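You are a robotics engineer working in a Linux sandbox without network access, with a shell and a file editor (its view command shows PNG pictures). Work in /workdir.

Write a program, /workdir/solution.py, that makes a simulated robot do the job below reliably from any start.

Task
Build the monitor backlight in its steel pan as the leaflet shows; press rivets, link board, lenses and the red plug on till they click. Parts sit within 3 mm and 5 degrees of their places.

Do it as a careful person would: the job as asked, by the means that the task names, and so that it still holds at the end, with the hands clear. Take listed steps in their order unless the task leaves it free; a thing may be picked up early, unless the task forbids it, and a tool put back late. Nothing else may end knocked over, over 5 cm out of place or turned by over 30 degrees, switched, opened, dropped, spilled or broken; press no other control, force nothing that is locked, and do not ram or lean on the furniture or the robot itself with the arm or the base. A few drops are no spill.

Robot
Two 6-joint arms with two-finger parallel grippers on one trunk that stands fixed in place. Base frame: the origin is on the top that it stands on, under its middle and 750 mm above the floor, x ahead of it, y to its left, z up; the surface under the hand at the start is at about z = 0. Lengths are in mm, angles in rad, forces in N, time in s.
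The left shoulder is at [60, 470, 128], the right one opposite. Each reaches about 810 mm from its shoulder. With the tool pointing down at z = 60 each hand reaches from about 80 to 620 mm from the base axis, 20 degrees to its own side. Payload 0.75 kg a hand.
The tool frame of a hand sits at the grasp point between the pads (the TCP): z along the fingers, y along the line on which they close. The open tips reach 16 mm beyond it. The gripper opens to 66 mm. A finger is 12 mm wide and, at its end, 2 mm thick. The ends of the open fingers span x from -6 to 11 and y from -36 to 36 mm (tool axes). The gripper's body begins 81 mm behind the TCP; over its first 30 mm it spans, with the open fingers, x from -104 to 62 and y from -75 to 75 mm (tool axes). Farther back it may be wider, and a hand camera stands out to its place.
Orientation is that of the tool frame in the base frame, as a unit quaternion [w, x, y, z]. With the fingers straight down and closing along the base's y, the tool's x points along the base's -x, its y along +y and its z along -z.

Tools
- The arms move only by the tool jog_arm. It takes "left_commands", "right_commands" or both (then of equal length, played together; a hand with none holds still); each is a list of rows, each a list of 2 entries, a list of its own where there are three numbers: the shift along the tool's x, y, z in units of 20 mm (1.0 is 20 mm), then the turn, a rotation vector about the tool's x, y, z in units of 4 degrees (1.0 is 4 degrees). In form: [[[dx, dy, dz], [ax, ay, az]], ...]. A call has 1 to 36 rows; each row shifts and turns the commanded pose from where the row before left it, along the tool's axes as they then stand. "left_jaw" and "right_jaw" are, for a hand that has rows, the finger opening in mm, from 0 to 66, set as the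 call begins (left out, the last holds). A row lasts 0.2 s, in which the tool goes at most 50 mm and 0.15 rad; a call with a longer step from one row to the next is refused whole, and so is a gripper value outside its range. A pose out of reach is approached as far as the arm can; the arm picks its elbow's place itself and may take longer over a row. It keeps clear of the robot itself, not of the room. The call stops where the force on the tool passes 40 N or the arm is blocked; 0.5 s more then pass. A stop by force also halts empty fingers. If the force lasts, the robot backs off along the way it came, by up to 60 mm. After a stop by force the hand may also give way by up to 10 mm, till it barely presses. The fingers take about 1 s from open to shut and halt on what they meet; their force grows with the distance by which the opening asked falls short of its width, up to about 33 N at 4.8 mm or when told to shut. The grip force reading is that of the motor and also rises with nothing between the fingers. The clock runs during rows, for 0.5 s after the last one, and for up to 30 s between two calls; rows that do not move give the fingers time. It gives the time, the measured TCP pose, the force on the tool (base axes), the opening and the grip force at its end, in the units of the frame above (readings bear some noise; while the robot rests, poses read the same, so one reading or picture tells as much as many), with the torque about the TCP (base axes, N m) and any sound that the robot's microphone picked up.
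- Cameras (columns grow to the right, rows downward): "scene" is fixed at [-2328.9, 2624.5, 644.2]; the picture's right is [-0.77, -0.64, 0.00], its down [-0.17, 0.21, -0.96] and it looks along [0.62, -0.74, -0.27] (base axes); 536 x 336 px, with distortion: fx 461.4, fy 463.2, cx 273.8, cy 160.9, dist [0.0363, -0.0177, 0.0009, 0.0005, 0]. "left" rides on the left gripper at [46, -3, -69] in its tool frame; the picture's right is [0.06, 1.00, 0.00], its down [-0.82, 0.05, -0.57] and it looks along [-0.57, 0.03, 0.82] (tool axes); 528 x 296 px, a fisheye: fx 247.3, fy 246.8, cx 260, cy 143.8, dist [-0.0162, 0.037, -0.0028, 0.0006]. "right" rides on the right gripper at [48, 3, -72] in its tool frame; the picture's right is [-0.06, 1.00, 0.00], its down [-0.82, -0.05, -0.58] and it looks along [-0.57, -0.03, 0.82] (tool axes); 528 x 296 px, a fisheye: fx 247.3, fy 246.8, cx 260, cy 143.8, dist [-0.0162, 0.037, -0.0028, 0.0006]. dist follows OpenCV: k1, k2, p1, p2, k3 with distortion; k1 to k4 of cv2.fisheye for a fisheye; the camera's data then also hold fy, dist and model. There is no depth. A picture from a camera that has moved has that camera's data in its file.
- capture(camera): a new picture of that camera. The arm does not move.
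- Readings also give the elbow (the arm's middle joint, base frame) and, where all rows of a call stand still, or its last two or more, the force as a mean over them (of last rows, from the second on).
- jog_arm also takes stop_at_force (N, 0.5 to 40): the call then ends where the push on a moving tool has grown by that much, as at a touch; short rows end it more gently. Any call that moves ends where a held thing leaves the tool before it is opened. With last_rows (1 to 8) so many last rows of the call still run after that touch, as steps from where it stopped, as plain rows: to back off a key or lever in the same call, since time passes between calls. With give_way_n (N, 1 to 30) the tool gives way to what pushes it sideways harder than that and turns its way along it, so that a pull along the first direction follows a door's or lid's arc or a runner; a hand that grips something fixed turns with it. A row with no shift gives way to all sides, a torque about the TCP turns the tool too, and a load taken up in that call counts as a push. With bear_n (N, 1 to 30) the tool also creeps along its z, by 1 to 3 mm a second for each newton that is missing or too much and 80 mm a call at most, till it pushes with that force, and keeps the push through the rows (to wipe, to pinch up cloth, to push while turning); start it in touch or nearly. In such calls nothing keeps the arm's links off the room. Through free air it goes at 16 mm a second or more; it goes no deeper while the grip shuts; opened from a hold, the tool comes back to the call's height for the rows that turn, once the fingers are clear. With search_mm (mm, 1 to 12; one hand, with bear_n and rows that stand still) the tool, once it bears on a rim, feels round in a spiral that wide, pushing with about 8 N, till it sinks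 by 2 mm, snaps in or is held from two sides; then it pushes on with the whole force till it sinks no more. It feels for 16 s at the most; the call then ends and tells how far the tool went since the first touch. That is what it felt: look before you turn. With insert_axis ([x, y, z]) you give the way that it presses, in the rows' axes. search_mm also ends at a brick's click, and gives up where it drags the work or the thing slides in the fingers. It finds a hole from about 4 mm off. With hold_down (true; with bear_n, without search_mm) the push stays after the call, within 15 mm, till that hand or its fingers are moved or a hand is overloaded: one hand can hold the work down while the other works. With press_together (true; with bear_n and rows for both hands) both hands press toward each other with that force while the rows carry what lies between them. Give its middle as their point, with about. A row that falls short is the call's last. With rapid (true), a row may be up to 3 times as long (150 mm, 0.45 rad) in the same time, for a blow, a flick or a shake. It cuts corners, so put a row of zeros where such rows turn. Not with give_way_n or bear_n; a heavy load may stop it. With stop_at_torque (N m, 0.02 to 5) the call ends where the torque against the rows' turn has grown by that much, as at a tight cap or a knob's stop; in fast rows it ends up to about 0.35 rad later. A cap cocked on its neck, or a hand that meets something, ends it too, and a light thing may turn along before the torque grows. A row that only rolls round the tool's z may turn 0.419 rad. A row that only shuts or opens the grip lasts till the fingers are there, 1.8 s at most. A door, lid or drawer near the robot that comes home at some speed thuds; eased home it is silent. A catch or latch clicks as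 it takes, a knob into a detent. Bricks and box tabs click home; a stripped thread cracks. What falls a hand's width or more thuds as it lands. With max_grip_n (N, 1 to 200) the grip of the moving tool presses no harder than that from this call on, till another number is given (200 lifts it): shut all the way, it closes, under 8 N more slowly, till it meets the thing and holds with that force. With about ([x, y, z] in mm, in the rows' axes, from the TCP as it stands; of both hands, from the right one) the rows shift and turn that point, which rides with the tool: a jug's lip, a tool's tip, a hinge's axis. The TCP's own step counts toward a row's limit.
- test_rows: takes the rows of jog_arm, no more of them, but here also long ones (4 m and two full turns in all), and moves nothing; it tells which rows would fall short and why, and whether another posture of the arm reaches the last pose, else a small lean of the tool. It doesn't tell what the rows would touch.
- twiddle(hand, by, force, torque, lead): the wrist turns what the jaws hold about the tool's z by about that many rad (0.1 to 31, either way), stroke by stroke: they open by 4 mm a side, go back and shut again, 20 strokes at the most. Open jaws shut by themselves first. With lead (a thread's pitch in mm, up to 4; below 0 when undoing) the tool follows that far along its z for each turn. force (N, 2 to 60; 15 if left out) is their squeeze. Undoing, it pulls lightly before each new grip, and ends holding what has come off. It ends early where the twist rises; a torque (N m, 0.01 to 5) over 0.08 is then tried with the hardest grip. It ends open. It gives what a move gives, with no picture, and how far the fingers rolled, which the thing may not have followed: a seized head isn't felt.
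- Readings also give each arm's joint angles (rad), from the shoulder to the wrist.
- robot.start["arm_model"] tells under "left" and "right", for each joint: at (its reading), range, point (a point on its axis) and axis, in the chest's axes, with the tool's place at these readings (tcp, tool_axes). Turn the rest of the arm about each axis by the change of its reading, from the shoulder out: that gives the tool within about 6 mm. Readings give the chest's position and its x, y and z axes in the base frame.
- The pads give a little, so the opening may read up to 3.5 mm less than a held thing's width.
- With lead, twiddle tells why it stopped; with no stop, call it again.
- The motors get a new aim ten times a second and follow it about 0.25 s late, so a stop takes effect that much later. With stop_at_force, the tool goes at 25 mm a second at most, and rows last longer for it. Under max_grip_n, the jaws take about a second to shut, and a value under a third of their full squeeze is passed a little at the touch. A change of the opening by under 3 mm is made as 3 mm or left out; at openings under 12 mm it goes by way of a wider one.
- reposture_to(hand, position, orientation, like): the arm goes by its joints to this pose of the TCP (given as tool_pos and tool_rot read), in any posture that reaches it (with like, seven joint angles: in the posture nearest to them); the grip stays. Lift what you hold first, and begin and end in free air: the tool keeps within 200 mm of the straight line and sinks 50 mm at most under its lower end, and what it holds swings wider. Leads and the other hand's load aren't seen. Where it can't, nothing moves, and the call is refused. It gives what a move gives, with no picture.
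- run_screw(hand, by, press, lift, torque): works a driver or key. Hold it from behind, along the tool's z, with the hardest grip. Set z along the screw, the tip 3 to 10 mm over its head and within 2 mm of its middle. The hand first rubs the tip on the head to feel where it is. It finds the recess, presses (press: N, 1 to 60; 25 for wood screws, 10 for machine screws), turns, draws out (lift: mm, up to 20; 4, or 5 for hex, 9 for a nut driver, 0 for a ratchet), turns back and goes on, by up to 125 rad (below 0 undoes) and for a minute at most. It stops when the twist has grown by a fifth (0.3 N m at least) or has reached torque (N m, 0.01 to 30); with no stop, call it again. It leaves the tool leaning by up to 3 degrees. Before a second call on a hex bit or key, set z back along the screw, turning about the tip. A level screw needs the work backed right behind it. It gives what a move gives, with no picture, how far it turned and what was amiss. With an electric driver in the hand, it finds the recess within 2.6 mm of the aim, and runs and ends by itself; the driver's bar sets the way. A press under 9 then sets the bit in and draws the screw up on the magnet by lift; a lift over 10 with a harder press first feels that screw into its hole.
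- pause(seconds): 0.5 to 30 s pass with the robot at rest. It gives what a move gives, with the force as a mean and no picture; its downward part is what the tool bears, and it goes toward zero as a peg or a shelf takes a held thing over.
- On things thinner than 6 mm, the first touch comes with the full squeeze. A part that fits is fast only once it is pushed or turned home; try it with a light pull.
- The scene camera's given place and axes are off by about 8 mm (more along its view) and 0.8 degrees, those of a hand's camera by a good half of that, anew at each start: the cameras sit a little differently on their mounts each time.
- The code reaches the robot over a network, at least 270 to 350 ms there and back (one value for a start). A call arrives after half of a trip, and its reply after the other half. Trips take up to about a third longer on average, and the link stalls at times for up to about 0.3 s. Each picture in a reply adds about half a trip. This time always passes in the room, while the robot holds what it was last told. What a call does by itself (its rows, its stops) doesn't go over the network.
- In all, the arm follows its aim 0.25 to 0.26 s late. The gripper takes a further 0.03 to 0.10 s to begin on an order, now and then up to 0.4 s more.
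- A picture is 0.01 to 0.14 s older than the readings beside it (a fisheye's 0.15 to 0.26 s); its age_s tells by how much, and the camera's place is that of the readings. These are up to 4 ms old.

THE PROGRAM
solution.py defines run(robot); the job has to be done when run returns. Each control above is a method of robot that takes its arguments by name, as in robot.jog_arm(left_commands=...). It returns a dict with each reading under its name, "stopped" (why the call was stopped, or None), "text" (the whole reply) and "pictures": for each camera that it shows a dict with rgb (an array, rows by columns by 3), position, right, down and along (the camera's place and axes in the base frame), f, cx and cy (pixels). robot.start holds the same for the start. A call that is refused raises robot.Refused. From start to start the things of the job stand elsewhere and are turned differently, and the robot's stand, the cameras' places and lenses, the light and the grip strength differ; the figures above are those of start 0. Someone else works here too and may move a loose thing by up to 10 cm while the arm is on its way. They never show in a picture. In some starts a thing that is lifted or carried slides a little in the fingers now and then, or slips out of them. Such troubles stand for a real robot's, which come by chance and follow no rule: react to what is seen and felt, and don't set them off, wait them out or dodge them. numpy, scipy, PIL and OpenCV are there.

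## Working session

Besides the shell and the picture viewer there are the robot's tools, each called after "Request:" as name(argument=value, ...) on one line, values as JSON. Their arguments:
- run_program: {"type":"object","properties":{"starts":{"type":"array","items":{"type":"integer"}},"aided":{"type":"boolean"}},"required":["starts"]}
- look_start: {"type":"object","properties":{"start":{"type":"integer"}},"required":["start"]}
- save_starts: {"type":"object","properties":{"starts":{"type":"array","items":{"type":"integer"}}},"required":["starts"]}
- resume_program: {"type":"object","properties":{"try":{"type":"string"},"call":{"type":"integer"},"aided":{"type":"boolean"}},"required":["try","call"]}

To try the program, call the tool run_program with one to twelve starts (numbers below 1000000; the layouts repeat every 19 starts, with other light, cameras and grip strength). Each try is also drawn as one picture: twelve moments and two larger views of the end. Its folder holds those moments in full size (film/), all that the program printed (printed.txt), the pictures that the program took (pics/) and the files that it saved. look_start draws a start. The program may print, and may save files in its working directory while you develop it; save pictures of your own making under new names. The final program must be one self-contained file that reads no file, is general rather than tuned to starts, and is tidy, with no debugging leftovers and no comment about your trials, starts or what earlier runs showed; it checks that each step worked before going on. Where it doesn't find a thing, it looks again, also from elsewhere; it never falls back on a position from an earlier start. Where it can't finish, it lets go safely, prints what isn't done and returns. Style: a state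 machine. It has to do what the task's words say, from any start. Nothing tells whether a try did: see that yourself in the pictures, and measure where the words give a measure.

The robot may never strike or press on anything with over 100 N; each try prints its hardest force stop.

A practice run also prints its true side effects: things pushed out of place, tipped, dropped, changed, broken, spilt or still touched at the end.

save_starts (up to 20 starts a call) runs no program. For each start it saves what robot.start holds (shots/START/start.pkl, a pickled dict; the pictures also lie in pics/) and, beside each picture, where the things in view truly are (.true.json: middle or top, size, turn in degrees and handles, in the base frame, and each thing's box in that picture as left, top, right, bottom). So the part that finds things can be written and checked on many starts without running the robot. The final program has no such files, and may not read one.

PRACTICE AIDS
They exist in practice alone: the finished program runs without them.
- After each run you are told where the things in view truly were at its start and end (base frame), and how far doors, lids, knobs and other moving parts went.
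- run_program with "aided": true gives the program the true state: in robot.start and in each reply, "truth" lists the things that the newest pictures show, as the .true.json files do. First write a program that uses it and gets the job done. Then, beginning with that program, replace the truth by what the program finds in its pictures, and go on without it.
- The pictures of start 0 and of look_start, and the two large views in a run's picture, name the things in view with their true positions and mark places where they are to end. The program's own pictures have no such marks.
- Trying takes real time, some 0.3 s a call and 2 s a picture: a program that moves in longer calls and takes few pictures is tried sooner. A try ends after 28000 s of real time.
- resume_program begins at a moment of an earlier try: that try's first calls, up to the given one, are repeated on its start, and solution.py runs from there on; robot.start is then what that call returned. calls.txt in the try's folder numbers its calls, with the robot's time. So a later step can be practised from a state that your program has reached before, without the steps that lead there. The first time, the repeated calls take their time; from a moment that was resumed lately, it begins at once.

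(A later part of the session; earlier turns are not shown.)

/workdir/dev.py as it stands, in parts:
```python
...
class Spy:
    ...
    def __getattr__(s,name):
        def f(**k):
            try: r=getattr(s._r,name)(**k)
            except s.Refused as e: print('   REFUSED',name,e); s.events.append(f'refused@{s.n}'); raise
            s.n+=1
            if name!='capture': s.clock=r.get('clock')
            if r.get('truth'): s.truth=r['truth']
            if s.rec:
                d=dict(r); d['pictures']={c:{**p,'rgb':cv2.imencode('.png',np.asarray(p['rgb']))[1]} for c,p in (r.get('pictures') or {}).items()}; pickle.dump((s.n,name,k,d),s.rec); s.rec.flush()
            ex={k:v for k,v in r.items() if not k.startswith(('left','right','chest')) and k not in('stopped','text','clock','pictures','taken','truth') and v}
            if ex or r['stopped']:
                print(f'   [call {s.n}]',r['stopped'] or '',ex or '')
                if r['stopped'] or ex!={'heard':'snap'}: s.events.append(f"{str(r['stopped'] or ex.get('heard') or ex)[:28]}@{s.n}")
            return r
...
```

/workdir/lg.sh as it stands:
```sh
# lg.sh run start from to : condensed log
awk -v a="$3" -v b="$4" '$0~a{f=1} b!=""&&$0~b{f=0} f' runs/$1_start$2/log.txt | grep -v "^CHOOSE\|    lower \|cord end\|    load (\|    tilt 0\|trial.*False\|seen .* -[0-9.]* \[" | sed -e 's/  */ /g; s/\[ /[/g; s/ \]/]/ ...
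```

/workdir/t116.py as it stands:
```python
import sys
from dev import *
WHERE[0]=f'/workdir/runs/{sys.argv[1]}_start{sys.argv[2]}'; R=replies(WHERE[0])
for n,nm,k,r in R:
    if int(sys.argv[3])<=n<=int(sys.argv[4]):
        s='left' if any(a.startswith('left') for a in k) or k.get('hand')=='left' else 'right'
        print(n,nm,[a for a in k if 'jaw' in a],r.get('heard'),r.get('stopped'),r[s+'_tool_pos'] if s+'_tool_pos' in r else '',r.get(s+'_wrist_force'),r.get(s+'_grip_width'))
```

Request:
run_program(starts=[190,192,193,201,202,204,207,208,209,212,220,223], aided=true)

```text
start 190: the program ran to its end; ended at 1318 s after 645 calls; force stops 0; side effects: bl pan tipped; picture: runs/037_start190/film.png
truly, at the start (base frame, mm): white light bar middle [378.0, 180.0, 19.0], turned 0.0 degrees; white light bar middle [378.0, 245.0, 19.0], turned 0.0 degrees; round lens middle [474.0, 29.0, 12.0], turned 139.0 degrees; round lens middle [411.0, -237.0, 12.0], turned 120.0 degrees; round lens middle [395.0, -331.0, 9.0], turned 1.0 degrees; black push rivet middle [428.0, -146.0, 13.0], turned -64.0 degrees; round lens middle [518.0, -159.0, 12.0], turned 158.0 degrees; round lens middle [481.0, -331.0, 9.0], turned 111.0 degrees; black push rivet middle [358.0, -255.0, 17.0], turned -90.0 degrees; green link board middle [296.0, -285.0, 15.0], turned 90.0 degrees; red power plug middle [430.0, 135.0, 13.0], turned -62.0 degrees; red power lead middle [438.0, 109.0, 29.0]; steel backlight pan middle [378.0, -5.0, 17.0], turned -90.0 degrees; black kit board middle [378.0, -5.0, 8.0], turned -90.0 degrees; leaflet middle [646.0, -5.0, 133.0], turned -90.0 degrees; yellow cloth middle [404.0, 422.0, 22.0], its own corners [[294.0,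 391.0, 1.0], [417.0, 385.0, 1.0], [448.0, 503.0, 1.0], [375.0, 368.0, 22.0]], 18% lying open
truly, at the end (base frame, mm): round lens middle [480.0, 47.0, 12.0], turned 142.0 degrees; round lens middle [441.0, -237.0, 12.0], turned 142.0 degrees; round lens middle [395.0, -331.0, 9.0], turned 0.0 degrees; round lens middle [470.0, -203.0, 12.0], turned 104.0 degrees; round lens middle [481.0, -331.0, 9.0], turned 112.0 degrees; round lens middle [544.0, -315.0, 9.0], turned 23.0 degrees; black push rivet middle [376.0, -261.0, 13.0], turned 16.0 degrees; red power plug middle [423.0, 67.0, 21.0], turned -53.0 degrees; yellow cloth middle [404.0, 422.0, 22.0], its own corners [[294.0, 391.0, 1.0], [417.0, 385.0, 1.0], [448.0, 503.0, 1.0], [375.0, 368.0, 22.0]], 18% lying open; steel backlight pan middle [419.0, -60.0, 20.0], turned -97.0 degrees; red power lead middle [385.0, 32.0, 33.0]; coils carton middle [308.0, 434.0, -194.0], turned -91.0 degrees; black kit board middle [378.0, -5.0, 8.0], turned -90.0 degrees; sockets carton middle [428.0, 434.0, -196.0], turned -95.0 degrees; bezel clips carton middle [688.0, 345.0, 21.0], turned -96.0 degrees; hinges carton middle [678.0, 465.0, 26.0], turned -93.0 degrees
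truly, parts that move: spares box lid flap turns from 90 (shut) to 0 (open) degrees: 0 at the start, 0 to 0 on the way, 0 at the end; spares box lid turns from 90 (shut) to 0 (open) degrees: -0 at the start, -0 to -0 on the way, -0 at the end
S B:igafuci B:igafuci K:igafucPc P:igLigafuaaaaLiSSS P:igLigigaaaaaLRiSSSX. | 3/12 pop@493 cpu 206 real 3118

start 192: the program ran to its end; ended at 524 s after 263 calls; force stops 0; side effects: none; picture: runs/037_start192/film.png
truly, at the start (base frame, mm): white light bar middle [328.0, 230.0, 19.0], turned 0.0 degrees; white light bar middle [328.0, 295.0, 19.0], turned 0.0 degrees; round lens middle [283.0, -107.0, 12.0], turned -58.0 degrees; round lens middle [337.0, -213.0, 12.0], turned 119.0 degrees; round lens middle [371.0, -222.0, 12.0], turned -83.0 degrees; black push rivet middle [330.0, -118.0, 13.0], turned 18.0 degrees; round lens middle [470.0, -165.0, 12.0], turned -115.0 degrees; round lens middle [429.0, -230.0, 12.0], turned 85.0 degrees; round lens middle [478.0, -235.0, 12.0], turned -53.0 degrees; black push rivet middle [280.0, -330.0, 6.0], turned -146.0 degrees; green link board middle [246.0, -247.0, 15.0], turned -73.0 degrees; red power plug middle [421.0, 182.0, 13.0], turned 131.0 degrees; steel backlight pan middle [328.0, 45.0, 17.0], turned -90.0 degrees; black kit board middle [328.0, 45.0, 8.0], turned -90.0 degrees; red power lead middle [425.0, 123.0, 16.0]; leaflet middle [596.0, 45.0, 133.0], turned -90.0 degrees
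truly, at the end (base frame, mm): white light bar middle [362.0, 44.0, 19.0], turned -90.0 degrees; white light bar middle [294.0, 44.0, 19.0], turned -90.0 degrees; round lens middle [283.0, -107.0, 12.0], turned -58.0 degrees; round lens middle [337.0, -213.0, 12.0], turned 119.0 degrees; round lens middle [371.0, -222.0, 12.0], turned -83.0 degrees; black push rivet middle [330.0, -118.0, 13.0], turned 18.0 degrees; round lens middle [470.0, -165.0, 12.0], turned -115.0 degrees; round lens middle [429.0, -230.0, 12.0], turned 85.0 degrees; round lens middle [478.0, -235.0, 12.0], turned -53.0 degrees; black push rivet middle [280.0, -330.0, 6.0], turned -146.0 degrees; green link board middle [328.0, 137.0, 27.0], turned 90.0 degrees; red power plug middle [328.0, 137.0, 38.0], turned -90.0 degrees; yellow cloth middle [354.0, 472.0, 22.0], its own corners [[244.0, 441.0, 1.0], [368.0, 435.0, 1.0], [398.0, 552.0, 1.0], [325.0, 418.0, 22.0]], 18% lying open; red power lead middle [395.0, 132.0, 44.0]; steel backlight pan middle [328.0, 45.0, 17.0], turned -90.0 degrees; black kit board middle [328.0, 45.0, 8.0], turned -90.0 degrees
S B:igafuci B:igafuci K:igafuc P:igLigafucPcA. | 4/12 cpu 100 real 1025

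start 193: the program ran to its end; ended at 614 s after 308 calls; force stops 0; side effects: none; picture: runs/037_start193/film.png
truly, at the start (base frame, mm): white light bar middle [278.0, 180.0, 19.0], turned 0.0 degrees; white light bar middle [278.0, 245.0, 19.0], turned 0.0 degrees; round lens middle [266.0, -162.0, 12.0], turned -116.0 degrees; round lens middle [432.0, -334.0, 5.0], turned -144.0 degrees; round lens middle [410.0, -292.0, 12.0], turned -54.0 degrees; black push rivet middle [409.0, 79.0, 13.0], turned -54.0 degrees; round lens middle [305.0, -158.0, 12.0], turned 61.0 degrees; round lens middle [424.0, -236.0, 12.0], turned -62.0 degrees; round lens middle [308.0, -242.0, 12.0], turned -15.0 degrees; black push rivet middle [237.0, -383.0, 6.0], turned 86.0 degrees; green link board middle [190.0, -288.0, 15.0], turned 163.0 degrees; red power plug middle [272.0, 54.0, 16.0], turned 6.0 degrees; red power lead middle [329.0, 68.0, 37.0]; steel backlight pan middle [278.0, -5.0, 17.0], turned -90.0 degrees; black kit board middle [278.0, -5.0, 8.0], turned -90.0 degrees; leaflet middle [546.0, -5.0, 133.0], turned -90.0 degrees
truly, at the end (base frame, mm): white light bar middle [312.0, -6.0, 19.0], turned -90.0 degrees; white light bar middle [243.0, -5.0, 19.0], turned -90.0 degrees; round lens middle [266.0, -162.0, 12.0], turned -116.0 degrees; round lens middle [432.0, -334.0, 5.0], turned -144.0 degrees; round lens middle [410.0, -292.0, 12.0], turned -54.0 degrees; round lens middle [305.0, -158.0, 12.0], turned 61.0 degrees; round lens middle [424.0, -236.0, 12.0], turned -62.0 degrees; round lens middle [308.0, -242.0, 12.0], turned -15.0 degrees; black push rivet middle [237.0, -383.0, 6.0], turned 86.0 degrees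; green link board middle [278.0, 87.0, 27.0], turned -90.0 degrees; red power plug middle [278.0, 87.0, 38.0], turned -90.0 degrees; yellow cloth middle [304.0, 422.0, 22.0], its own corners [[194.0, 391.0, 1.0], [317.0, 385.0, 1.0], [348.0, 503.0, 1.0], [275.0, 368.0, 22.0]], 18% lying open; red power lead middle [341.0, 63.0, 45.0]; bezel clips carton middle [588.0, 345.0, 21.0], turned -96.0 degrees; feet carton middle [588.0, -435.0, 25.0], turned -83.0 degrees; hinges carton middle [578.0, 465.0, 26.0], turned -93.0 degrees
S P:igLi B:igafuci B:igafuci K:igafuc P:igLigafucPcA. | 4/12 cpu 115 real 1178

start 201: the program ran to its end; ended at 752 s after 406 calls; force stops 0; side effects: none; picture: runs/037_start201/film.png
truly, at the start (base frame, mm): white light bar middle [328.0, 180.0, 19.0], turned 0.0 degrees; white light bar middle [328.0, 245.0, 19.0], turned 0.0 degrees; round lens middle [379.0, -308.0, 12.0], turned -54.0 degrees; round lens middle [454.0, -285.0, 12.0], turned -63.0 degrees; black push rivet middle [437.0, 43.0, 13.0], turned -59.0 degrees; round lens middle [391.0, -211.0, 12.0], turned -126.0 degrees; round lens middle [497.0, -326.0, 5.0], turned 125.0 degrees; round lens middle [343.0, -273.0, 12.0], turned 28.0 degrees; black push rivet middle [271.0, -261.0, 13.0], turned 14.0 degrees; green link board middle [231.0, -336.0, 12.0], turned 135.0 degrees; red power plug middle [383.0, 134.0, 13.0], turned 105.0 degrees; steel backlight pan middle [328.0, -5.0, 17.0], turned -90.0 degrees; black kit board middle [328.0, -5.0, 8.0], turned -90.0 degrees; red power lead middle [423.0, 87.0, 16.0]; leaflet middle [596.0, -5.0, 133.0], turned -90.0 degrees; feet carton middle [638.0, -435.0, 25.0], turned -83.0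 degrees
truly, at the end (base frame, mm): white light bar middle [361.0, -5.0, 19.0], turned -90.0 degrees; white light bar middle [294.0, -5.0, 19.0], turned -90.0 degrees; round lens middle [454.0, -183.0, 12.0], turned 44.0 degrees; round lens middle [379.0, -308.0, 12.0], turned -54.0 degrees; round lens middle [454.0, -285.0, 12.0], turned -63.0 degrees; black push rivet middle [437.0, 43.0, 13.0], turned -61.0 degrees; round lens middle [391.0, -211.0, 12.0], turned -126.0 degrees; round lens middle [497.0, -326.0, 5.0], turned 125.0 degrees; round lens middle [343.0, -273.0, 12.0], turned 28.0 degrees; black push rivet middle [271.0, -261.0, 13.0], turned 14.0 degrees; green link board middle [328.0, 87.0, 27.0], turned -90.0 degrees; red power plug middle [328.0, 87.0, 38.0], turned -90.0 degrees; yellow cloth middle [354.0, 422.0, 22.0], its own corners [[244.0, 391.0, 1.0], [367.0, 385.0, 1.0], [398.0, 503.0, 1.0], [325.0, 368.0, 22.0]], 18% lying open; red power lead middle [380.0, 77.0, 47.0]; coils carton middle [258.0, 434.0, -194.0], turned -91.0 degrees; black kit board middle [328.0, -5.0, 8.0], turned -90.0 degrees
truly, parts that move: spares box lid flap turns from 90 (shut) to 0 (open) degrees: 0 at the start, 0 to 0 on the way, 0 at the end; spares box lid turns from 90 (shut) to 0 (open) degrees: -0 at the start, -0 to -0 on the way, -0 at the end; spares box back wall turns from 90 (shut) to 0 (open) degrees: -0 at the start, -0 to -0 on the way, -0 at the end
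S B:igafuci B:igafuci K:igafucPc P:igLigaf--uaf------uaf--ucPcA. | 4/12 cpu 115 real 1647

start 202: the program ran to its end; ended at 594 s after 277 calls; force stops 0; side effects: none; picture: runs/037_start202/film.png
truly, at the start (base frame, mm): white light bar middle [328.0, 230.0, 19.0], turned 0.0 degrees; white light bar middle [328.0, 295.0, 19.0], turned 0.0 degrees; round lens middle [341.0, -138.0, 12.0], turned 15.0 degrees; round lens middle [396.0, -217.0, 12.0], turned -44.0 degrees; round lens middle [471.0, -188.0, 12.0], turned -128.0 degrees; black push rivet middle [438.0, -136.0, 13.0], turned -39.0 degrees; round lens middle [294.0, -125.0, 12.0], turned 24.0 degrees; round lens middle [341.0, -189.0, 12.0], turned 167.0 degrees; round lens middle [354.0, -242.0, 12.0], turned -57.0 degrees; black push rivet middle [271.0, -156.0, 13.0], turned 42.0 degrees; green link board middle [310.0, -317.0, 8.0], turned -140.0 degrees; red power plug middle [467.0, 31.0, 13.0], turned 81.0 degrees; steel backlight pan middle [328.0, 45.0, 17.0], turned -90.0 degrees; red power lead middle [416.0, 60.0, 17.0]; black kit board middle [328.0, 45.0, 8.0], turned -90.0 degrees; leaflet middle [596.0, 45.0, 133.0], turned -90.0 degrees
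truly, at the end (base frame, mm): white light bar middle [361.0, 46.0, 19.0], turned -90.0 degrees; white light bar middle [294.0, 45.0, 19.0], turned -90.0 degrees; round lens middle [341.0, -138.0, 12.0], turned 15.0 degrees; round lens middle [396.0, -217.0, 12.0], turned -44.0 degrees; round lens middle [471.0, -188.0, 12.0], turned -128.0 degrees; black push rivet middle [438.0, -136.0, 13.0], turned -39.0 degrees; round lens middle [294.0, -125.0, 12.0], turned 24.0 degrees; round lens middle [341.0, -189.0, 12.0], turned 167.0 degrees; round lens middle [354.0, -242.0, 12.0], turned -57.0 degrees; black push rivet middle [271.0, -156.0, 13.0], turned 42.0 degrees; green link board middle [328.0, 137.0, 27.0], turned -90.0 degrees; red power plug middle [327.0, 137.0, 38.0], turned -89.0 degrees; yellow cloth middle [354.0, 472.0, 22.0], its own corners [[244.0, 441.0, 1.0], [367.0, 435.0, 1.0], [398.0, 553.0, 1.0], [325.0, 418.0, 22.0]], 18% lying open; red power lead middle [381.0, 108.0, 42.0]; steel backlight pan middle [328.0, 45.0, 17.0], turned -90.0 degrees; black kit board middle [328.0, 45.0, 8.0], turned -90.0 degrees
S B:igafuci B:igafuci K:igigafuc P:igLigafucPcA. | 4/12 cpu 108 real 1088

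start 204: the program ran to its end; ended at 616 s after 298 calls; force stops 0; side effects: none; picture: runs/037_start204/film.png
truly, at the start (base frame, mm): white light bar middle [328.0, 230.0, 19.0], turned 0.0 degrees; white light bar middle [328.0, 295.0, 19.0], turned 0.0 degrees; round lens middle [426.0, 49.0, 12.0], turned 166.0 degrees; round lens middle [516.0, -187.0, 5.0], turned 77.0 degrees; round lens middle [416.0, -192.0, 12.0], turned 83.0 degrees; black push rivet middle [361.0, -96.0, 13.0], turned -67.0 degrees; round lens middle [368.0, -143.0, 12.0], turned 87.0 degrees; round lens middle [435.0, -253.0, 12.0], turned -32.0 degrees; round lens middle [339.0, -265.0, 12.0], turned -126.0 degrees; black push rivet middle [280.0, -178.0, 13.0], turned 90.0 degrees; green link board middle [244.0, -284.0, 13.0], turned -32.0 degrees; red power plug middle [322.0, 104.0, 16.0], turned 12.0 degrees; red power lead middle [378.0, 121.0, 37.0]; steel backlight pan middle [328.0, 45.0, 17.0], turned -90.0 degrees; black kit board middle [328.0, 45.0, 8.0], turned -90.0 degrees; leaflet middle [596.0, 45.0, 133.0], turned -90.0 degrees
truly, at the end (base frame, mm): white light bar middle [361.0, 45.0, 19.0], turned -90.0 degrees; white light bar middle [294.0, 45.0, 19.0], turned -90.0 degrees; round lens middle [426.0, 49.0, 12.0], turned 166.0 degrees; round lens middle [516.0, -187.0, 5.0], turned 77.0 degrees; round lens middle [416.0, -192.0, 12.0], turned 83.0 degrees; black push rivet middle [361.0, -96.0, 13.0], turned -67.0 degrees; round lens middle [368.0, -143.0, 12.0], turned 87.0 degrees; round lens middle [435.0, -253.0, 12.0], turned -32.0 degrees; round lens middle [339.0, -265.0, 12.0], turned -126.0 degrees; black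 push rivet middle [280.0, -178.0, 13.0], turned 90.0 degrees; green link board middle [328.0, 137.0, 27.0], turned 90.0 degrees; red power plug middle [328.0, 137.0, 38.0], turned -89.0 degrees; yellow cloth middle [354.0, 472.0, 22.0], its own corners [[244.0, 441.0, 1.0], [367.0, 435.0, 1.0], [398.0, 553.0, 1.0], [325.0, 418.0, 22.0]], 18% lying open; red power lead middle [391.0, 114.0, 46.0]; steel backlight pan middle [328.0, 45.0, 17.0], turned -90.0 degrees; black kit board middle [328.0, 45.0, 8.0], turned -90.0 degrees
S P:igLi B:igafuci B:igafuci K:igafuc P:igLigafucPcA. | 4/12 cpu 117 real 1146

start 207: the program ran to its end; ended at 668 s after 330 calls; force stops 0; side effects: none; picture: runs/037_start207/film.png
truly, at the start (base frame, mm): white light bar middle [378.0, 230.0, 19.0], turned 0.0 degrees; white light bar middle [378.0, 295.0, 19.0], turned 0.0 degrees; round lens middle [520.0, -82.0, 12.0], turned 180.0 degrees; round lens middle [412.0, -281.0, 9.0], turned -177.0 degrees; round lens middle [499.0, -273.0, 12.0], turned 50.0 degrees; black push rivet middle [519.0, 9.0, 13.0], turned 24.0 degrees; round lens middle [532.0, -237.0, 12.0], turned -106.0 degrees; round lens middle [388.0, -225.0, 12.0], turned 36.0 degrees; black push rivet middle [338.0, -257.0, 13.0], turned -25.0 degrees; green link board middle [288.0, -180.0, 15.0], turned 0.0 degrees; red power plug middle [376.0, 98.0, 16.0], turned -74.0 degrees; steel backlight pan middle [378.0, 45.0, 17.0], turned -90.0 degrees; black kit board middle [378.0, 45.0, 8.0], turned -90.0 degrees; red power lead middle [414.0, 81.0, 18.0]; leaflet middle [650.0, 67.0, 133.0], turned -91.0 degrees; feet carton middle [688.0, -385.0, 25.0], turned -83.0 degrees
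truly, at the end (base frame, mm): white light bar middle [412.0, 45.0, 19.0], turned -90.0 degrees; white light bar middle [344.0, 45.0, 19.0], turned -90.0 degrees; round lens middle [520.0, -82.0, 12.0], turned 180.0 degrees; round lens middle [412.0, -281.0, 9.0], turned -177.0 degrees; round lens middle [499.0, -273.0, 12.0], turned 50.0 degrees; black push rivet middle [519.0, 9.0, 13.0], turned 24.0 degrees; round lens middle [484.0, -88.0, 12.0], turned 61.0 degrees; round lens middle [532.0, -237.0, 12.0], turned -106.0 degrees; round lens middle [388.0, -225.0, 12.0], turned 36.0 degrees; black push rivet middle [338.0, -257.0, 13.0], turned -25.0 degrees; green link board middle [378.0, 137.0, 27.0], turned 90.0 degrees; red power plug middle [378.0, 137.0, 38.0], turned -89.0 degrees; yellow cloth middle [404.0, 472.0, 22.0], its own corners [[294.0, 441.0, 1.0], [418.0, 435.0, 1.0], [448.0, 552.0, 1.0], [375.0, 418.0, 22.0]], 18% lying open; red power lead middle [440.0, 120.0, 48.0]; steel backlight pan middle [378.0, 45.0, 17.0], turned -90.0 degrees; black kit board middle [378.0, 45.0, 8.0], turned -90.0 degrees
S P:igLi B:igafuci B:igafuci K:igigafuc P:igaf--ucPcA. | 4/12 cpu 108 real 1223

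start 208: the program ran to its end; ended at 611 s after 316 calls; force stops 0; side effects: none; picture: runs/037_start208/film.png
truly, at the start (base frame, mm): white light bar middle [328.0, 230.0, 19.0], turned 0.0 degrees; white light bar middle [328.0, 295.0, 19.0], turned 0.0 degrees; round lens middle [462.0, 90.0, 12.0], turned -1.0 degrees; round lens middle [434.0, -281.0, 9.0], turned 150.0 degrees; round lens middle [479.0, -267.0, 12.0], turned -57.0 degrees; black push rivet middle [455.0, 15.0, 13.0], turned -61.0 degrees; round lens middle [323.0, 185.0, 12.0], turned 135.0 degrees; round lens middle [434.0, -208.0, 12.0], turned -138.0 degrees; round lens middle [481.0, -230.0, 12.0], turned 33.0 degrees; black push rivet middle [291.0, -183.0, 13.0], turned -33.0 degrees; green link board middle [289.0, -266.0, 15.0], turned -1.0 degrees; red power plug middle [440.0, 122.0, 13.0], turned -49.0 degrees; steel backlight pan middle [328.0, 45.0, 17.0], turned -90.0 degrees; red power lead middle [431.0, 150.0, 14.0]; black kit board middle [328.0, 45.0, 8.0], turned -90.0 degrees; leaflet middle [596.0, 45.0, 133.0], turned -90.0 degrees
truly, at the end (base frame, mm): white light bar middle [361.0, 44.0, 19.0], turned -90.0 degrees; white light bar middle [293.0, 45.0, 19.0], turned -90.0 degrees; round lens middle [462.0, 90.0, 12.0], turned -1.0 degrees; round lens middle [434.0, -281.0, 9.0], turned 150.0 degrees; round lens middle [479.0, -267.0, 12.0], turned -57.0 degrees; black push rivet middle [455.0, 15.0, 13.0], turned -61.0 degrees; round lens middle [323.0, 185.0, 12.0], turned 135.0 degrees; round lens middle [434.0, -208.0, 12.0], turned -138.0 degrees; round lens middle [481.0, -230.0, 12.0], turned 33.0 degrees; black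 push rivet middle [291.0, -183.0, 13.0], turned -33.0 degrees; green link board middle [328.0, 137.0, 27.0], turned -90.0 degrees; red power plug middle [328.0, 137.0, 38.0], turned -89.0 degrees; yellow cloth middle [354.0, 472.0, 22.0], its own corners [[244.0, 441.0, 1.0], [367.0, 435.0, 1.0], [398.0, 553.0, 1.0], [325.0, 418.0, 22.0]], 18% lying open; red power lead middle [384.0, 136.0, 43.0]; steel backlight pan middle [328.0, 45.0, 17.0], turned -90.0 degrees; black kit board middle [328.0, 45.0, 8.0], turned -90.0 degrees
truly, parts that move: spares box lid flap turns from 90 (shut) to 0 (open) degrees: 0 at the start, 0 to 0 on the way, 0 at the end; spares box lid turns from 90 (shut) to 0 (open) degrees: -0 at the start, -0 to -0 on the way, -0 at the end
S B:igafuci B:igafuci K:igafuc P:igLigaf--------afucPcA. | 4/12 cpu 105 real 1225

start 209: the program ran to its end; ended at 662 s after 325 calls; force stops 0; side effects: none; picture: runs/037_start209/film.png
truly, at the start (base frame, mm): white light bar middle [378.0, 180.0, 19.0], turned 0.0 degrees; white light bar middle [378.0, 245.0, 19.0], turned 0.0 degrees; round lens middle [474.0, 29.0, 12.0], turned 139.0 degrees; round lens middle [411.0, -237.0, 12.0], turned 120.0 degrees; round lens middle [395.0, -331.0, 9.0], turned 1.0 degrees; black push rivet middle [428.0, -146.0, 13.0], turned -64.0 degrees; round lens middle [518.0, -159.0, 12.0], turned 158.0 degrees; round lens middle [481.0, -331.0, 9.0], turned 111.0 degrees; round lens middle [544.0, -315.0, 9.0], turned 24.0 degrees; black push rivet middle [358.0, -255.0, 17.0], turned -90.0 degrees; green link board middle [296.0, -285.0, 15.0], turned 90.0 degrees; red power plug middle [430.0, 135.0, 13.0], turned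 -62.0 degrees; red power lead middle [438.0, 109.0, 29.0]; steel backlight pan middle [378.0, -5.0, 17.0], turned -90.0 degrees; black kit board middle [378.0, -5.0, 8.0], turned -90.0 degrees; leaflet middle [646.0, -5.0, 133.0], turned -90.0 degrees
truly, at the end (base frame, mm): white light bar middle [343.0, -5.0, 19.0], turned -90.0 degrees; white light bar middle [411.0, -5.0, 19.0], turned -90.0 degrees; round lens middle [474.0, 29.0, 12.0], turned 139.0 degrees; round lens middle [411.0, -237.0, 12.0], turned 120.0 degrees; round lens middle [395.0, -331.0, 9.0], turned 1.0 degrees; black push rivet middle [428.0, -146.0, 13.0], turned -64.0 degrees; round lens middle [518.0, -159.0, 12.0], turned 158.0 degrees; round lens middle [481.0, -331.0, 9.0], turned 111.0 degrees; round lens middle [544.0, -315.0, 9.0], turned 24.0 degrees; black push rivet middle [358.0, -255.0, 17.0], turned -90.0 degrees; green link board middle [377.0, 87.0, 27.0], turned -90.0 degrees; red power plug middle [377.0, 87.0, 38.0], turned -90.0 degrees; yellow cloth middle [404.0, 422.0, 22.0], its own corners [[294.0, 391.0, 1.0], [417.0, 385.0, 1.0], [448.0, 503.0, 1.0], [375.0, 368.0, 22.0]], 18% lying open; red power lead middle [428.0, 70.0, 43.0]; coils carton middle [308.0, 434.0, -194.0], turned -91.0 degrees; black kit board middle [378.0, -5.0, 8.0], turned -90.0 degrees
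SS B:igafuci B:igaf-uci K:igafuc P:igLigafucPcA. | 4/12 cpu 120 real 1188

start 212: the program ran to its end; ended at 644 s after 301 calls; force stops 0; side effects: none; picture: runs/037_start212/film.png
truly, at the start (base frame, mm): white light bar middle [278.0, 180.0, 19.0], turned 0.0 degrees; white light bar middle [278.0, 245.0, 19.0], turned 0.0 degrees; round lens middle [266.0, -162.0, 12.0], turned -116.0 degrees; round lens middle [432.0, -334.0, 5.0], turned -144.0 degrees; round lens middle [410.0, -292.0, 12.0], turned -54.0 degrees; black push rivet middle [409.0, 79.0, 13.0], turned -54.0 degrees; round lens middle [305.0, -158.0, 12.0], turned 61.0 degrees; round lens middle [424.0, -236.0, 12.0], turned -62.0 degrees; round lens middle [308.0, -242.0, 12.0], turned -15.0 degrees; black push rivet middle [236.0, -383.0, 6.0], turned 86.0 degrees; green link board middle [190.0, -288.0, 15.0], turned 163.0 degrees; red power plug middle [272.0, 54.0, 16.0], turned 6.0 degrees; red power lead middle [329.0, 68.0, 37.0]; steel backlight pan middle [278.0, -5.0, 17.0], turned -90.0 degrees; black kit board middle [278.0, -5.0, 8.0], turned -90.0 degrees; leaflet middle [546.0, -5.0, 133.0], turned -90.0 degrees
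truly, at the end (base frame, mm): white light bar middle [311.0, -6.0, 19.0], turned -90.0 degrees; white light bar middle [244.0, -6.0, 19.0], turned -90.0 degrees; round lens middle [266.0, -162.0, 12.0], turned -116.0 degrees; round lens middle [432.0, -334.0, 5.0], turned -144.0 degrees; round lens middle [410.0, -292.0, 12.0], turned -54.0 degrees; round lens middle [305.0, -158.0, 12.0], turned 61.0 degrees; round lens middle [424.0, -236.0, 12.0], turned -62.0 degrees; round lens middle [308.0, -242.0, 12.0], turned -15.0 degrees; black push rivet middle [236.0, -383.0, 6.0], turned 86.0 degrees; green link board middle [278.0, 87.0, 27.0], turned -90.0 degrees; red power plug middle [278.0, 87.0, 38.0], turned -90.0 degrees; yellow cloth middle [304.0, 422.0, 22.0], its own corners [[194.0, 391.0, 1.0], [318.0, 385.0, 1.0], [348.0, 502.0, 1.0], [275.0, 368.0, 22.0]], 18% lying open; red power lead middle [343.0, 66.0, 45.0]; bezel clips carton middle [588.0, 345.0, 21.0], turned -96.0 degrees; hinges carton middle [578.0, 465.0, 26.0], turned -93.0 degrees; feet carton middle [588.0, -435.0, 25.0], turned -83.0 degrees
truly, parts that move: spares box lid turns from 90 (shut) to 0 (open) degrees: -0 at the start, -0 to -0 on the way, -0 at the end; spares box lid flap turns from 90 (shut) to 0 (open) degrees: 0 at the start, 0 to 0 on the way, 0 at the end
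S P:igLi B:igafuci B:igafuci K:iS K:igafuc P:igLigafucPcA. | 4/12 cpu 130 real 1205

start 220: the program ran to its end; ended at 564 s after 284 calls; force stops 0; side effects: none; picture: runs/037_start220/film.png
truly, at the start (base frame, mm): white light bar middle [328.0, 180.0, 19.0], turned 0.0 degrees; white light bar middle [328.0, 245.0, 19.0], turned 0.0 degrees; round lens middle [454.0, -183.0, 12.0], turned 44.0 degrees; round lens middle [379.0, -308.0, 12.0], turned -54.0 degrees; round lens middle [454.0, -285.0, 12.0], turned -63.0 degrees; black push rivet middle [437.0, 43.0, 13.0], turned -59.0 degrees; round lens middle [391.0, -211.0, 12.0], turned -126.0 degrees; round lens middle [497.0, -326.0, 5.0], turned 125.0 degrees; round lens middle [343.0, -273.0, 12.0], turned 28.0 degrees; black push rivet middle [271.0, -261.0, 13.0], turned 14.0 degrees; green link board middle [231.0, -336.0, 12.0], turned 135.0 degrees; red power plug middle [383.0, 134.0, 13.0], turned 105.0 degrees; steel backlight pan middle [328.0, -5.0, 17.0], turned -90.0 degrees; black kit board middle [328.0, -5.0, 8.0], turned -90.0 degrees; red power lead middle [423.0, 87.0, 16.0]; leaflet middle [596.0, -5.0, 133.0], turned -90.0 degrees
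truly, at the end (base frame, mm): white light bar middle [361.0, -4.0, 19.0], turned -90.0 degrees; white light bar middle [293.0, -5.0, 19.0], turned -90.0 degrees; round lens middle [454.0, -183.0, 12.0], turned 44.0 degrees; round lens middle [379.0, -308.0, 12.0], turned -54.0 degrees; round lens middle [454.0, -285.0, 12.0], turned -63.0 degrees; black push rivet middle [437.0, 43.0, 13.0], turned -60.0 degrees; round lens middle [391.0, -211.0, 12.0], turned -126.0 degrees; round lens middle [497.0, -326.0, 5.0], turned 125.0 degrees; round lens middle [343.0, -273.0, 12.0], turned 28.0 degrees; black push rivet middle [271.0, -261.0, 13.0], turned 14.0 degrees; green link board middle [327.0, 87.0, 27.0], turned -90.0 degrees; red power plug middle [327.0, 87.0, 38.0], turned -89.0 degrees; yellow cloth middle [354.0, 422.0, 22.0], its own corners [[244.0, 391.0, 1.0], [367.0, 385.0, 1.0], [398.0, 503.0, 1.0], [325.0, 368.0, 22.0]], 18% lying open; red power lead middle [392.0, 91.0, 42.0]; black kit board middle [328.0, -5.0, 8.0], turned -90.0 degrees; steel backlight pan middle [328.0, -5.0, 17.0], turned -90.0 degrees
ead pan, tilt': [-0.195, @201 {'head pan, tilt': [-0.195, @202 {'head pan, tilt': [-0.195, @203 {'head pan, tilt': [-0.195, @204 {'head pan, tilt': [-0.195, @205 {'head pan, tilt': [-0.195, @206 {'head pan, tilt': [-0.195, @207 {'head pan, tilt': [-0.195, @208 {'head pan, tilt': [-0.195, @209 {'head pan, tilt': [-0.195, @210 {'head pan, tilt': [-0.195, @211 {'head pan, tilt': [-0.195, @212 {'head pan, tilt': [-0.195, @213 {'head pan, tilt': [-0.195, @214 {'head pan, tilt': [-0.195, @215 {'head pan, tilt': [-0.195, @217 {'head pan, tilt': [-0.195, @219 {'head pan, tilt': [-0.195, @221 {'head pan, tilt': [-0.195, @223 {'head pan, tilt': [-0.195,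 @224 {'head pan, tilt': [-0.195, @225 {'head pan, tilt': [-0.195, @226 {'head pan, tilt': [-0.195, @227 {'head pan, tilt': [-0.195, @228 {'head pan, tilt': [-0.195, @230 {'head pan, tilt': [-0.195, @231 {'head pan, tilt': [-0.195, @232 {'head pan, tilt': [-0.195, @233 {'head pan, tilt': [-0.195, @234 {'head pan, tilt': [-0.195, @235 {'head pan, tilt': [-0.195, @236 {'head pan, tilt': [-0.195, @237 {'head pan, tilt': [-0.195, @238 {'head pan, tilt': [-0.195, @239 {'head pan, tilt': [-0.195, @240 {'head pan, tilt': [-0.195, @241 {'head pan, tilt': [-0.195, @243 {'head pan, tilt': [-0.195, @244 {'head pan, tilt': [-0.195, @245 {'head pan, tilt': [-0.195, @246 {'head pan, tilt': [-0.195, @247 {'head pan, tilt': [-0.195, @248 {'head pan, tilt': [-0.195, @249 {'head pan, tilt': [-0.195, @250 {'head pan, tilt': [-0.195, @251 {'head pan, tilt': [-0.195, @252 {'head pan, tilt': [-0.195, @253 snap@254 {'head pan, tilt': [-0.195, @255 {'head pan, tilt': [-0.195, @256 {'head pan, tilt': [-0.195, @257 {'head pan, tilt': [-0.195, @258 {'head pan, tilt': [-0.195, @259 {'head pan, tilt': [-0.195, @260 {'head pan, tilt': [-0.195, @261 {'head pan, tilt': [-0.195, @262 {'head pan, tilt': [-0.195, @263 {'head pan, tilt': [-0.195, @264 {'head pan, tilt': [-0.195, @265 {'head pan, tilt': [-0.195, @266 {'head pan, tilt': [-0.195, @267 {'head pan, tilt': [-0.195, @268 {'head pan, tilt': [-0.195, @269 {'head pan, tilt': [-0.195, @270 {'head pan, tilt': [-0.195, @271 {'head pan, tilt': [-0.195, @272 {'head pan, tilt': [-0.195, @273 {'head pan, tilt': [-0.195, @274 {'head pan, tilt': [-0.195, @275 {'head pan, tilt': [-0.195, @276 {'head pan, tilt': [-0.195, @277 {'head pan, tilt': [-0.195, @279 {'head pan, tilt': [-0.195, @280 {'head pan, tilt': [-0.195, @281 {'head pan, tilt': [-0.195, @283 {'head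 pan, tilt': [-0.195, @284 cpu 104 real 1070

start 223: the program ran to its end; ended at 616 s after 299 calls; force stops 0; side effects: none; picture: runs/037_start223/film.png
truly, at the start (base frame, mm): white light bar middle [328.0, 230.0, 19.0], turned 0.0 degrees; white light bar middle [328.0, 295.0, 19.0], turned 0.0 degrees; round lens middle [426.0, 49.0, 12.0], turned 166.0 degrees; round lens middle [516.0, -187.0, 5.0], turned 77.0 degrees; round lens middle [416.0, -192.0, 12.0], turned 83.0 degrees; black push rivet middle [361.0, -96.0, 13.0], turned -67.0 degrees; round lens middle [368.0, -143.0, 12.0], turned 87.0 degrees; round lens middle [435.0, -253.0, 12.0], turned -32.0 degrees; round lens middle [339.0, -265.0, 12.0], turned -126.0 degrees; black push rivet middle [280.0, -178.0, 13.0], turned 90.0 degrees; green link board middle [244.0, -284.0, 13.0], turned -32.0 degrees; red power plug middle [322.0, 104.0, 16.0], turned 12.0 degrees; red power lead middle [378.0, 121.0, 37.0]; steel backlight pan middle [328.0, 45.0, 17.0], turned -90.0 degrees; black kit board middle [328.0, 45.0, 8.0], turned -90.0 degrees; leaflet middle [596.0, 45.0, 133.0], turned -90.0 degrees
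truly, at the end (base frame, mm): white light bar middle [361.0, 45.0, 19.0], turned -90.0 degrees; white light bar middle [294.0, 45.0, 19.0], turned -90.0 degrees; round lens middle [426.0, 49.0, 12.0], turned 166.0 degrees; round lens middle [516.0, -187.0, 5.0], turned 77.0 degrees; round lens middle [416.0, -192.0, 12.0], turned 83.0 degrees; black push rivet middle [361.0, -96.0, 13.0], turned -67.0 degrees; round lens middle [368.0, -143.0, 12.0], turned 87.0 degrees; round lens middle [435.0, -253.0, 12.0], turned -32.0 degrees; round lens middle [339.0, -265.0, 12.0], turned -126.0 degrees; black push rivet middle [280.0, -178.0, 13.0], turned 90.0 degrees; green link board middle [328.0, 137.0, 27.0], turned 90.0 degrees; red power plug middle [327.0, 137.0, 38.0], turned -90.0 degrees; yellow cloth middle [354.0, 472.0, 22.0], its own corners [[244.0, 441.0, 1.0], [367.0, 435.0, 1.0], [398.0, 553.0, 1.0], [325.0, 418.0, 22.0]], 18% lying open; red power lead middle [391.0, 114.0, 46.0]; steel backlight pan middle [328.0, 45.0, 17.0], turned -90.0 degrees; black kit board middle [328.0, 45.0, 8.0], turned -90.0 degrees
ead pan, tilt': [0.201, 0@210 {'head pan, tilt': [0.201, 0@212 {'head pan, tilt': [0.201, 0@214 {'head pan, tilt': [0.201, 0@216 {'head pan, tilt': [0.201, 0@217 {'head pan, tilt': [0.201, 0@218 {'head pan, tilt': [0.201, 0@219 {'head pan, tilt': [0.201, 0@221 {'head pan, tilt': [0.201, 0@222 {'head pan, tilt': [0.201, 0@223 {'head pan, tilt': [0.201, 0@224 {'head pan, tilt': [0.201, 0@225 {'head pan, tilt': [0.201, 0@226 {'head pan, tilt': [0.201, 0@227 {'head pan, tilt': [0.201, 0@228 {'head pan, tilt': [0.201, 0@229 {'head pan, tilt': [0.201, 0@230 {'head pan, tilt': [0.201, 0@231 {'head pan, tilt': [0.201, 0@232 {'head pan, tilt': [0.201, 0@233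 {'head pan, tilt': [0.201, 0@234 {'head pan, tilt': [0.201, 0@235 {'head pan, tilt': [0.201, 0@236 {'head pan, tilt': [0.201, 0@237 {'head pan, tilt': [0.201, 0@238 {'head pan, tilt': [0.201, 0@240 {'head pan, tilt': [0.201, 0@242 {'head pan, tilt': [0.201, 0@244 {'head pan, tilt': [0.201, 0@246 {'head pan, tilt': [0.201, 0@247 {'head pan, tilt': [0.201, 0@248 {'head pan, tilt': [0.201, 0@249 {'head pan, tilt': [0.201, 0@250 {'head pan, tilt': [0.201, 0@252 {'head pan, tilt': [0.201, 0@253 {'head pan, tilt': [0.201, 0@254 {'head pan, tilt': [0.201, 0@255 {'head pan, tilt': [0.201, 0@256 {'head pan, tilt': [0.201, 0@257 {'head pan, tilt': [0.201, 0@258 {'head pan, tilt': [0.201, 0@259 {'head pan, tilt': [0.201, 0@260 {'head pan, tilt': [0.201, 0@261 {'head pan, tilt': [0.201, 0@262 {'head pan, tilt': [0.201, 0@263 {'head pan, tilt': [0.201, 0@265 {'head pan, tilt': [0.201, 0@266 {'head pan, tilt': [0.201, 0@267 {'head pan, tilt': [0.201, 0@268 {'head pan, tilt': [0.201, 0@269 {'head pan, tilt': [0.201, 0@270 {'head pan, tilt': [0.201, 0@271 {'head pan, tilt': [0.201, 0@272 {'head pan, tilt': [0.201, 0@273 snap@274 {'head pan, tilt': [0.201, 0@275 {'head pan, tilt': [0.201, 0@276 {'head pan, tilt': [0.201, 0@277 {'head pan, tilt': [0.201, 0@278 {'head pan, tilt': [0.201, 0@279 {'head pan, tilt': [0.201, 0@280 {'head pan, tilt': [0.201, 0@281 {'head pan, tilt': [0.201, 0@282 {'head pan, tilt': [0.201, 0@283 {'head pan, tilt': [0.201, 0@284 {'head pan, tilt': [0.201, 0@285 {'head pan, tilt': [0.201, 0@286 {'head pan, tilt': [0.201, 0@287 {'head pan, tilt': [0.201, 0@288 {'head pan, tilt': [0.201, 0@289 {'head pan, tilt': [0.201, 0@290 {'head pan, tilt': [0.201, 0@292 {'head pan, tilt': [0.201, 0@294 {'head pan, tilt': [0.201, 0@296 {'head pan, tilt': [0.201, 0@298 {'head pan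, tilt': [0.201, 0@299 cpu 115 real 1137
```

```bash
cd /workdir && sed -i "s/k not in('stopped','text','clock','pictures','taken','truth')/k not in('stopped','text','clock','pictures','taken','truth','head pan, tilt')/" dev.py && cat pl.sh && W=330 bash pl.sh 037 190 | head -70
```

```text
# plug part of a log
W=${W:-330} bash lg.sh $1 $2 0 2000 | grep -E '^[A-Z_]+ plug' | sed -E 's/\| seen plug [^|]*//g; s/\| confirm [^|]*//g; s/\| pan [^|]*//g'
INSPECT plug n=182 | cord 0 47.35 4.12 | belief [52.6 139.6 13.5] tilt 89 truth [-0.6 0.4 -0.5] 90
GRASP plug n=190 | plan left False 14.57 [-51, -50] 23.8 [65.14 149.14 12.9] | at [0.8 0.6 0.25] | grip 16.8 17.8
LAY plug n=201 | laid [-0.91 0.72 0.48]
INSPECT plug n=220 | cord 1 47.18 3.02 | belief [61.7 144.8 13.4] tilt 88 truth [-0.7 0.2 -0.4] 90
GRASP plug n=229 | plan right True 6.61 [-38, 50] 26.8 [-0.01 91.98 34.82] | at [0.17 -0.13 -0.6] | grip 16.8 17.8
ALIGN plug n=242 | held 0.74 [-3.19 0.67 -1.8 0.21 -5.37 -0.31] | bearer 0.93 103 [0.08 0.01 -0.] off [0.08 0.01 -0.] | belief [0.8 88.1 50.7] tilt 5 truth [-0.8 3.9 -1.7] 16
FIT plug n=247 | tap [0. 0.] [0.5 -1.25 10.2] [-2.02 1.28 4.17]
PUSH plug n=258 | push 16 [-2.58 1.23 3.54] | push 23 [-2.21 0.71 2.78] | push 30 [-1.87 -1.24 0.28] | held 0.86 [1.97 -0.57 -2.15 -0.12 38.94 -0.06] | in? True [-2.76 5.41 4.8 37.45 -0.6 0.68]
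ALIGN plug n=263 | held 0.86 [-1.15 0.35 1.36 0.02 -6.24 -0.37] | belief [-0. 91. 47.1] tilt 7 truth [-1. -0. -1.1] 7
ALIGN plug n=272 | held 0.58 [-5.33 -0.37 -1.4 -0.61 92.66 0.36] | belief [0.5 91.5 54.] tilt 93 truth [-1.5 -5.5 -5.] 17
ALIGN plug n=277 | held 0.82 [-3.39 0.19 2.64 0.43 -109.27 0.46] | belief [-4.9 -59.1 82.3] tilt 88 truth [-1.1 -1.9 -1.3] 87
ALIGN plug n=283 | belief [-4.9 -59.1 82.3] tilt 88 truth [-1.1 -1.9 -1.3] 87
LAY plug n=283 | laid [0.11 0.85 2.45]
INSPECT plug n=302 | belief [60.7 144.9 19.3] tilt 78 truth [-170.7 -469.9 108.7] 35
INSPECT plug n=410 | cord 1 -57.97 262.43 | belief [-99.5 -315.3 20.2] tilt 141 truth [0.5 0.3 -0.2] 141
GRASP plug n=420 | plan right False 56.07 [19, -20] 24.8 [102. -48. 19.86] | at [-1. 0.18 -0.16] | grip 10.8 11.8
LAY plug n=433 | laid [3.35 1.59 7.96]
INSPECT plug n=452 | cord 0 15.05 139.34 | belief [99.1 -48.8 17.8] tilt 28 truth [-2.1 -9.2 10.2] 55
GRASP plug n=460 | plan left True 4.74 [-35, -60] 30.8 [-0.36 92.43 34.8] 
INSPECT plug n=467 | cord 1 -3.56 83.19 | belief [97.3 -59.6 19.6] tilt 31 truth [-0.3 1.6 8.4] 55
GRASP plug n=476 | plan left True 9.03 [-18, -40] 26.8 [-0.36 92.43 34.8] | at [-0.51 0.68 -0.82] | grip 15.4 17.8
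ALIGN plug n=492 | [call 493] {'heard': 'pop'} | held 0.38 [-2.98 -0.14 -0.64 -0.37 -72.41 -0.66] | bearer 0.3 468 [-0.07 -0.02 0.] off [0.08 0.01 -0.] | belief [0.2 83.6 59.2] tilt 73 truth [-3.2 11.4 -2.2] 35
ALIGN plug n=497 | held 0.37 [1.12 0.25 -0.44 1.34 51.96 -2.09] | bearer 0.3 121 [0.16 0.39 0.] off [0.08 0.01 -0.] | belief [0.3 103.1 50.3] tilt 53 truth [-2.3 -4.1 9.7] 62
ALIGN plug n=502 | held 0.6 [-1.31 -0.72 -2.8 -0.01 -18.02 -2.48] | bearer 0.26 425 [0.09 0.06 -0.] off [0.08 0.01 -0.] | belief [0.8 89. 56.5] tilt 18 truth [-1.8 8. 4.5] 29
ALIGN plug n=508 | held 0.28 [0.01 0.49 -0.13 -0.08 -0.49 -0.06] | belief [-0.6 92. 53.5] tilt 0 truth [-0.4 7. 6.5] 35
ALIGN plug n=513 | belief [-0.6 92. 53.5] tilt 0 truth [-0.4 7. 6.5] 35
LAY plug n=513 |Lay was interrupted: the fingers are empty
RECOVER plug n=514
INSPECT plug n=517 | belief [101.8 -57.7 14.7] tilt 53 truth [-56.8 129.7 6.3] 148
GIVE_UP plug n=643
FINISH plug n=643 |Not done: plug.
```

```bash
cd /workdir && cat sheet.py | head -30; python3 sheet.py 037 190 240 305 4 0.55; W=420 bash lg.sh 037 190 240 310 | cut -c1-420; python3 t116.py 037 190 272 302 | cut -c1-200
```

```text
"""sheet.py RUN START from to [cols] [scale] [step]: contact sheet of a try's pictures"""
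import sys,glob,cv2,numpy as np,os
d=f'/workdir/runs/{sys.argv[1]}_start{sys.argv[2]}/pics'; a,b=int(sys.argv[3]),int(sys.argv[4]); cols=int(sys.argv[5]) if len(sys.argv)>5 else 4; sc=float(sys.argv[6]) if len(sys.argv)>6 else .75; step=int(sys.argv[7]) if len(sys.argv)>7 else 1
fs=sorted((int(os.path.basename(f).split('_')[0]),f) for f in glob.glob(d+'/*.png') if 'scene' not in f); ims=[]
for n,f in [e for e in fs if a<=e[0]<=b][::step]:
    im=cv2.imread(f)[:,70:450]; im=cv2.resize((255*(im/255.)**.75).astype(np.uint8),None,fx=sc,fy=sc,interpolation=cv2.INTER_AREA); cv2.putText(im,os.path.basename(f)[:-4][:6],(3,14),0,.5,(0,255,255),1); ims.append(im)
while len(ims)%cols: ims.append(ims[0]*0)
cv2.imwrite('/workdir/v/a.png',np.vstack([np.hstack(ims[i:i+cols]) for i in range(0,len(ims),cols)])); print(len(ims))
8

272 capture [] None None  None None
273 jog_arm [] None None [378.7, 74.7, 78.0] [8.1, 11.5, -0.1] 16.8
274 jog_arm [] None None [383.5, 70.5, 77.6] [5.6, 7.1, -0.6] 16.8
275 reposture_to [] None None [383.8, 70.4, 78.0] [4.6, 7.9, -1.7] 16.8
276 jog_arm [] None None [379.0, 73.9, 67.7] [-4.8, -6.6, 0.0] 16.8
277 capture [] None None  None None
278 jog_arm [] None None [333.6, -44.2, 94.0] [-0.2, 3.6, -1.9] 16.8
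279 jog_arm [] None None [368.5, -56.1, 73.2] [-0.4, 0.5, -5.2] 16.8
280 reposture_to [] None None [369.7, -55.3, 78.2] [-3.2, -2.8, -4.2] 16.8
281 jog_arm [] None None [370.1, -54.7, 95.6] [-1.4, 1.8, -3.4] 16.8
282 jog_arm [] None None [367.2, -55.3, 87.8] [0.3, -0.7, 2.0] 16.8
283 capture [] None None  None None
284 jog_arm [] None None [368.3, -83.9, 42.9] [5.3, 11.2, 1.0] 16.8
285 jog_arm [] None None [435.6, 124.1, 51.8] [0.1, 0.7, 1.3] 16.8
286 jog_arm [] None None [441.8, 120.5, 49.9] [-3.3, -3.3, 2.1] 16.8
287 reposture_to [] None None [442.6, 120.5, 49.8] [-2.3, -4.0, 1.2] 16.8
288 jog_arm [] None None [436.4, 122.3, 36.4] [-6.1, -10.5, -0.1] 16.8
289 jog_arm [] None None [441.8, 123.6, 43.6] [4.5, 7.1, -1.8] 16.8
290 reposture_to [] None None [442.0, 123.6, 45.1] [-0.9, -1.0, -2.0] 16.8
291 jog_arm [] None None [435.3, 125.7, 35.6] [-2.1, -3.6, 1.0] 16.8
292 jog_arm [] None None [442.0, 122.6, 45.4] [-1.7, -2.6, -2.4] 16.8
293 reposture_to [] None None [442.9, 122.2, 46.1] [0.7, 3.5, -0.9] 16.8
294 jog_arm [] None None [437.1, 124.9, 33.8] [1.4, 0.6, 1.8] 16.8
295 jog_arm [] None None [441.6, 120.6, 35.9] [0.5, 1.5, -4.0] 16.8
296 reposture_to [] None None [442.7, 121.0, 39.5] [-0.6, 0.0, -3.0] 16.8
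297 jog_arm [] None None [443.5, 120.6, 41.7] [1.8, 1.5, -2.7] 16.8
298 jog_arm [] None None [436.3, 123.6, 31.5] [1.9, 2.3, 0.9] 16.8
299 jog_arm [] None None [435.7, 124.7, 31.2] [1.1, 0.5, 1.7] 16.8
300 jog_arm [] None None [436.0, 124.6, 29.9] [4.9, 8.5, -0.5] 16.8
301 jog_arm ['right_jaw'] None None [434.9, 124.4, 29.7] [-0.3, -1.2, 0.1] 26.9
302 jog_arm [] None None [419.7, 100.1, 62.7] [7.3, 10.0, -1.1] 26.9
```

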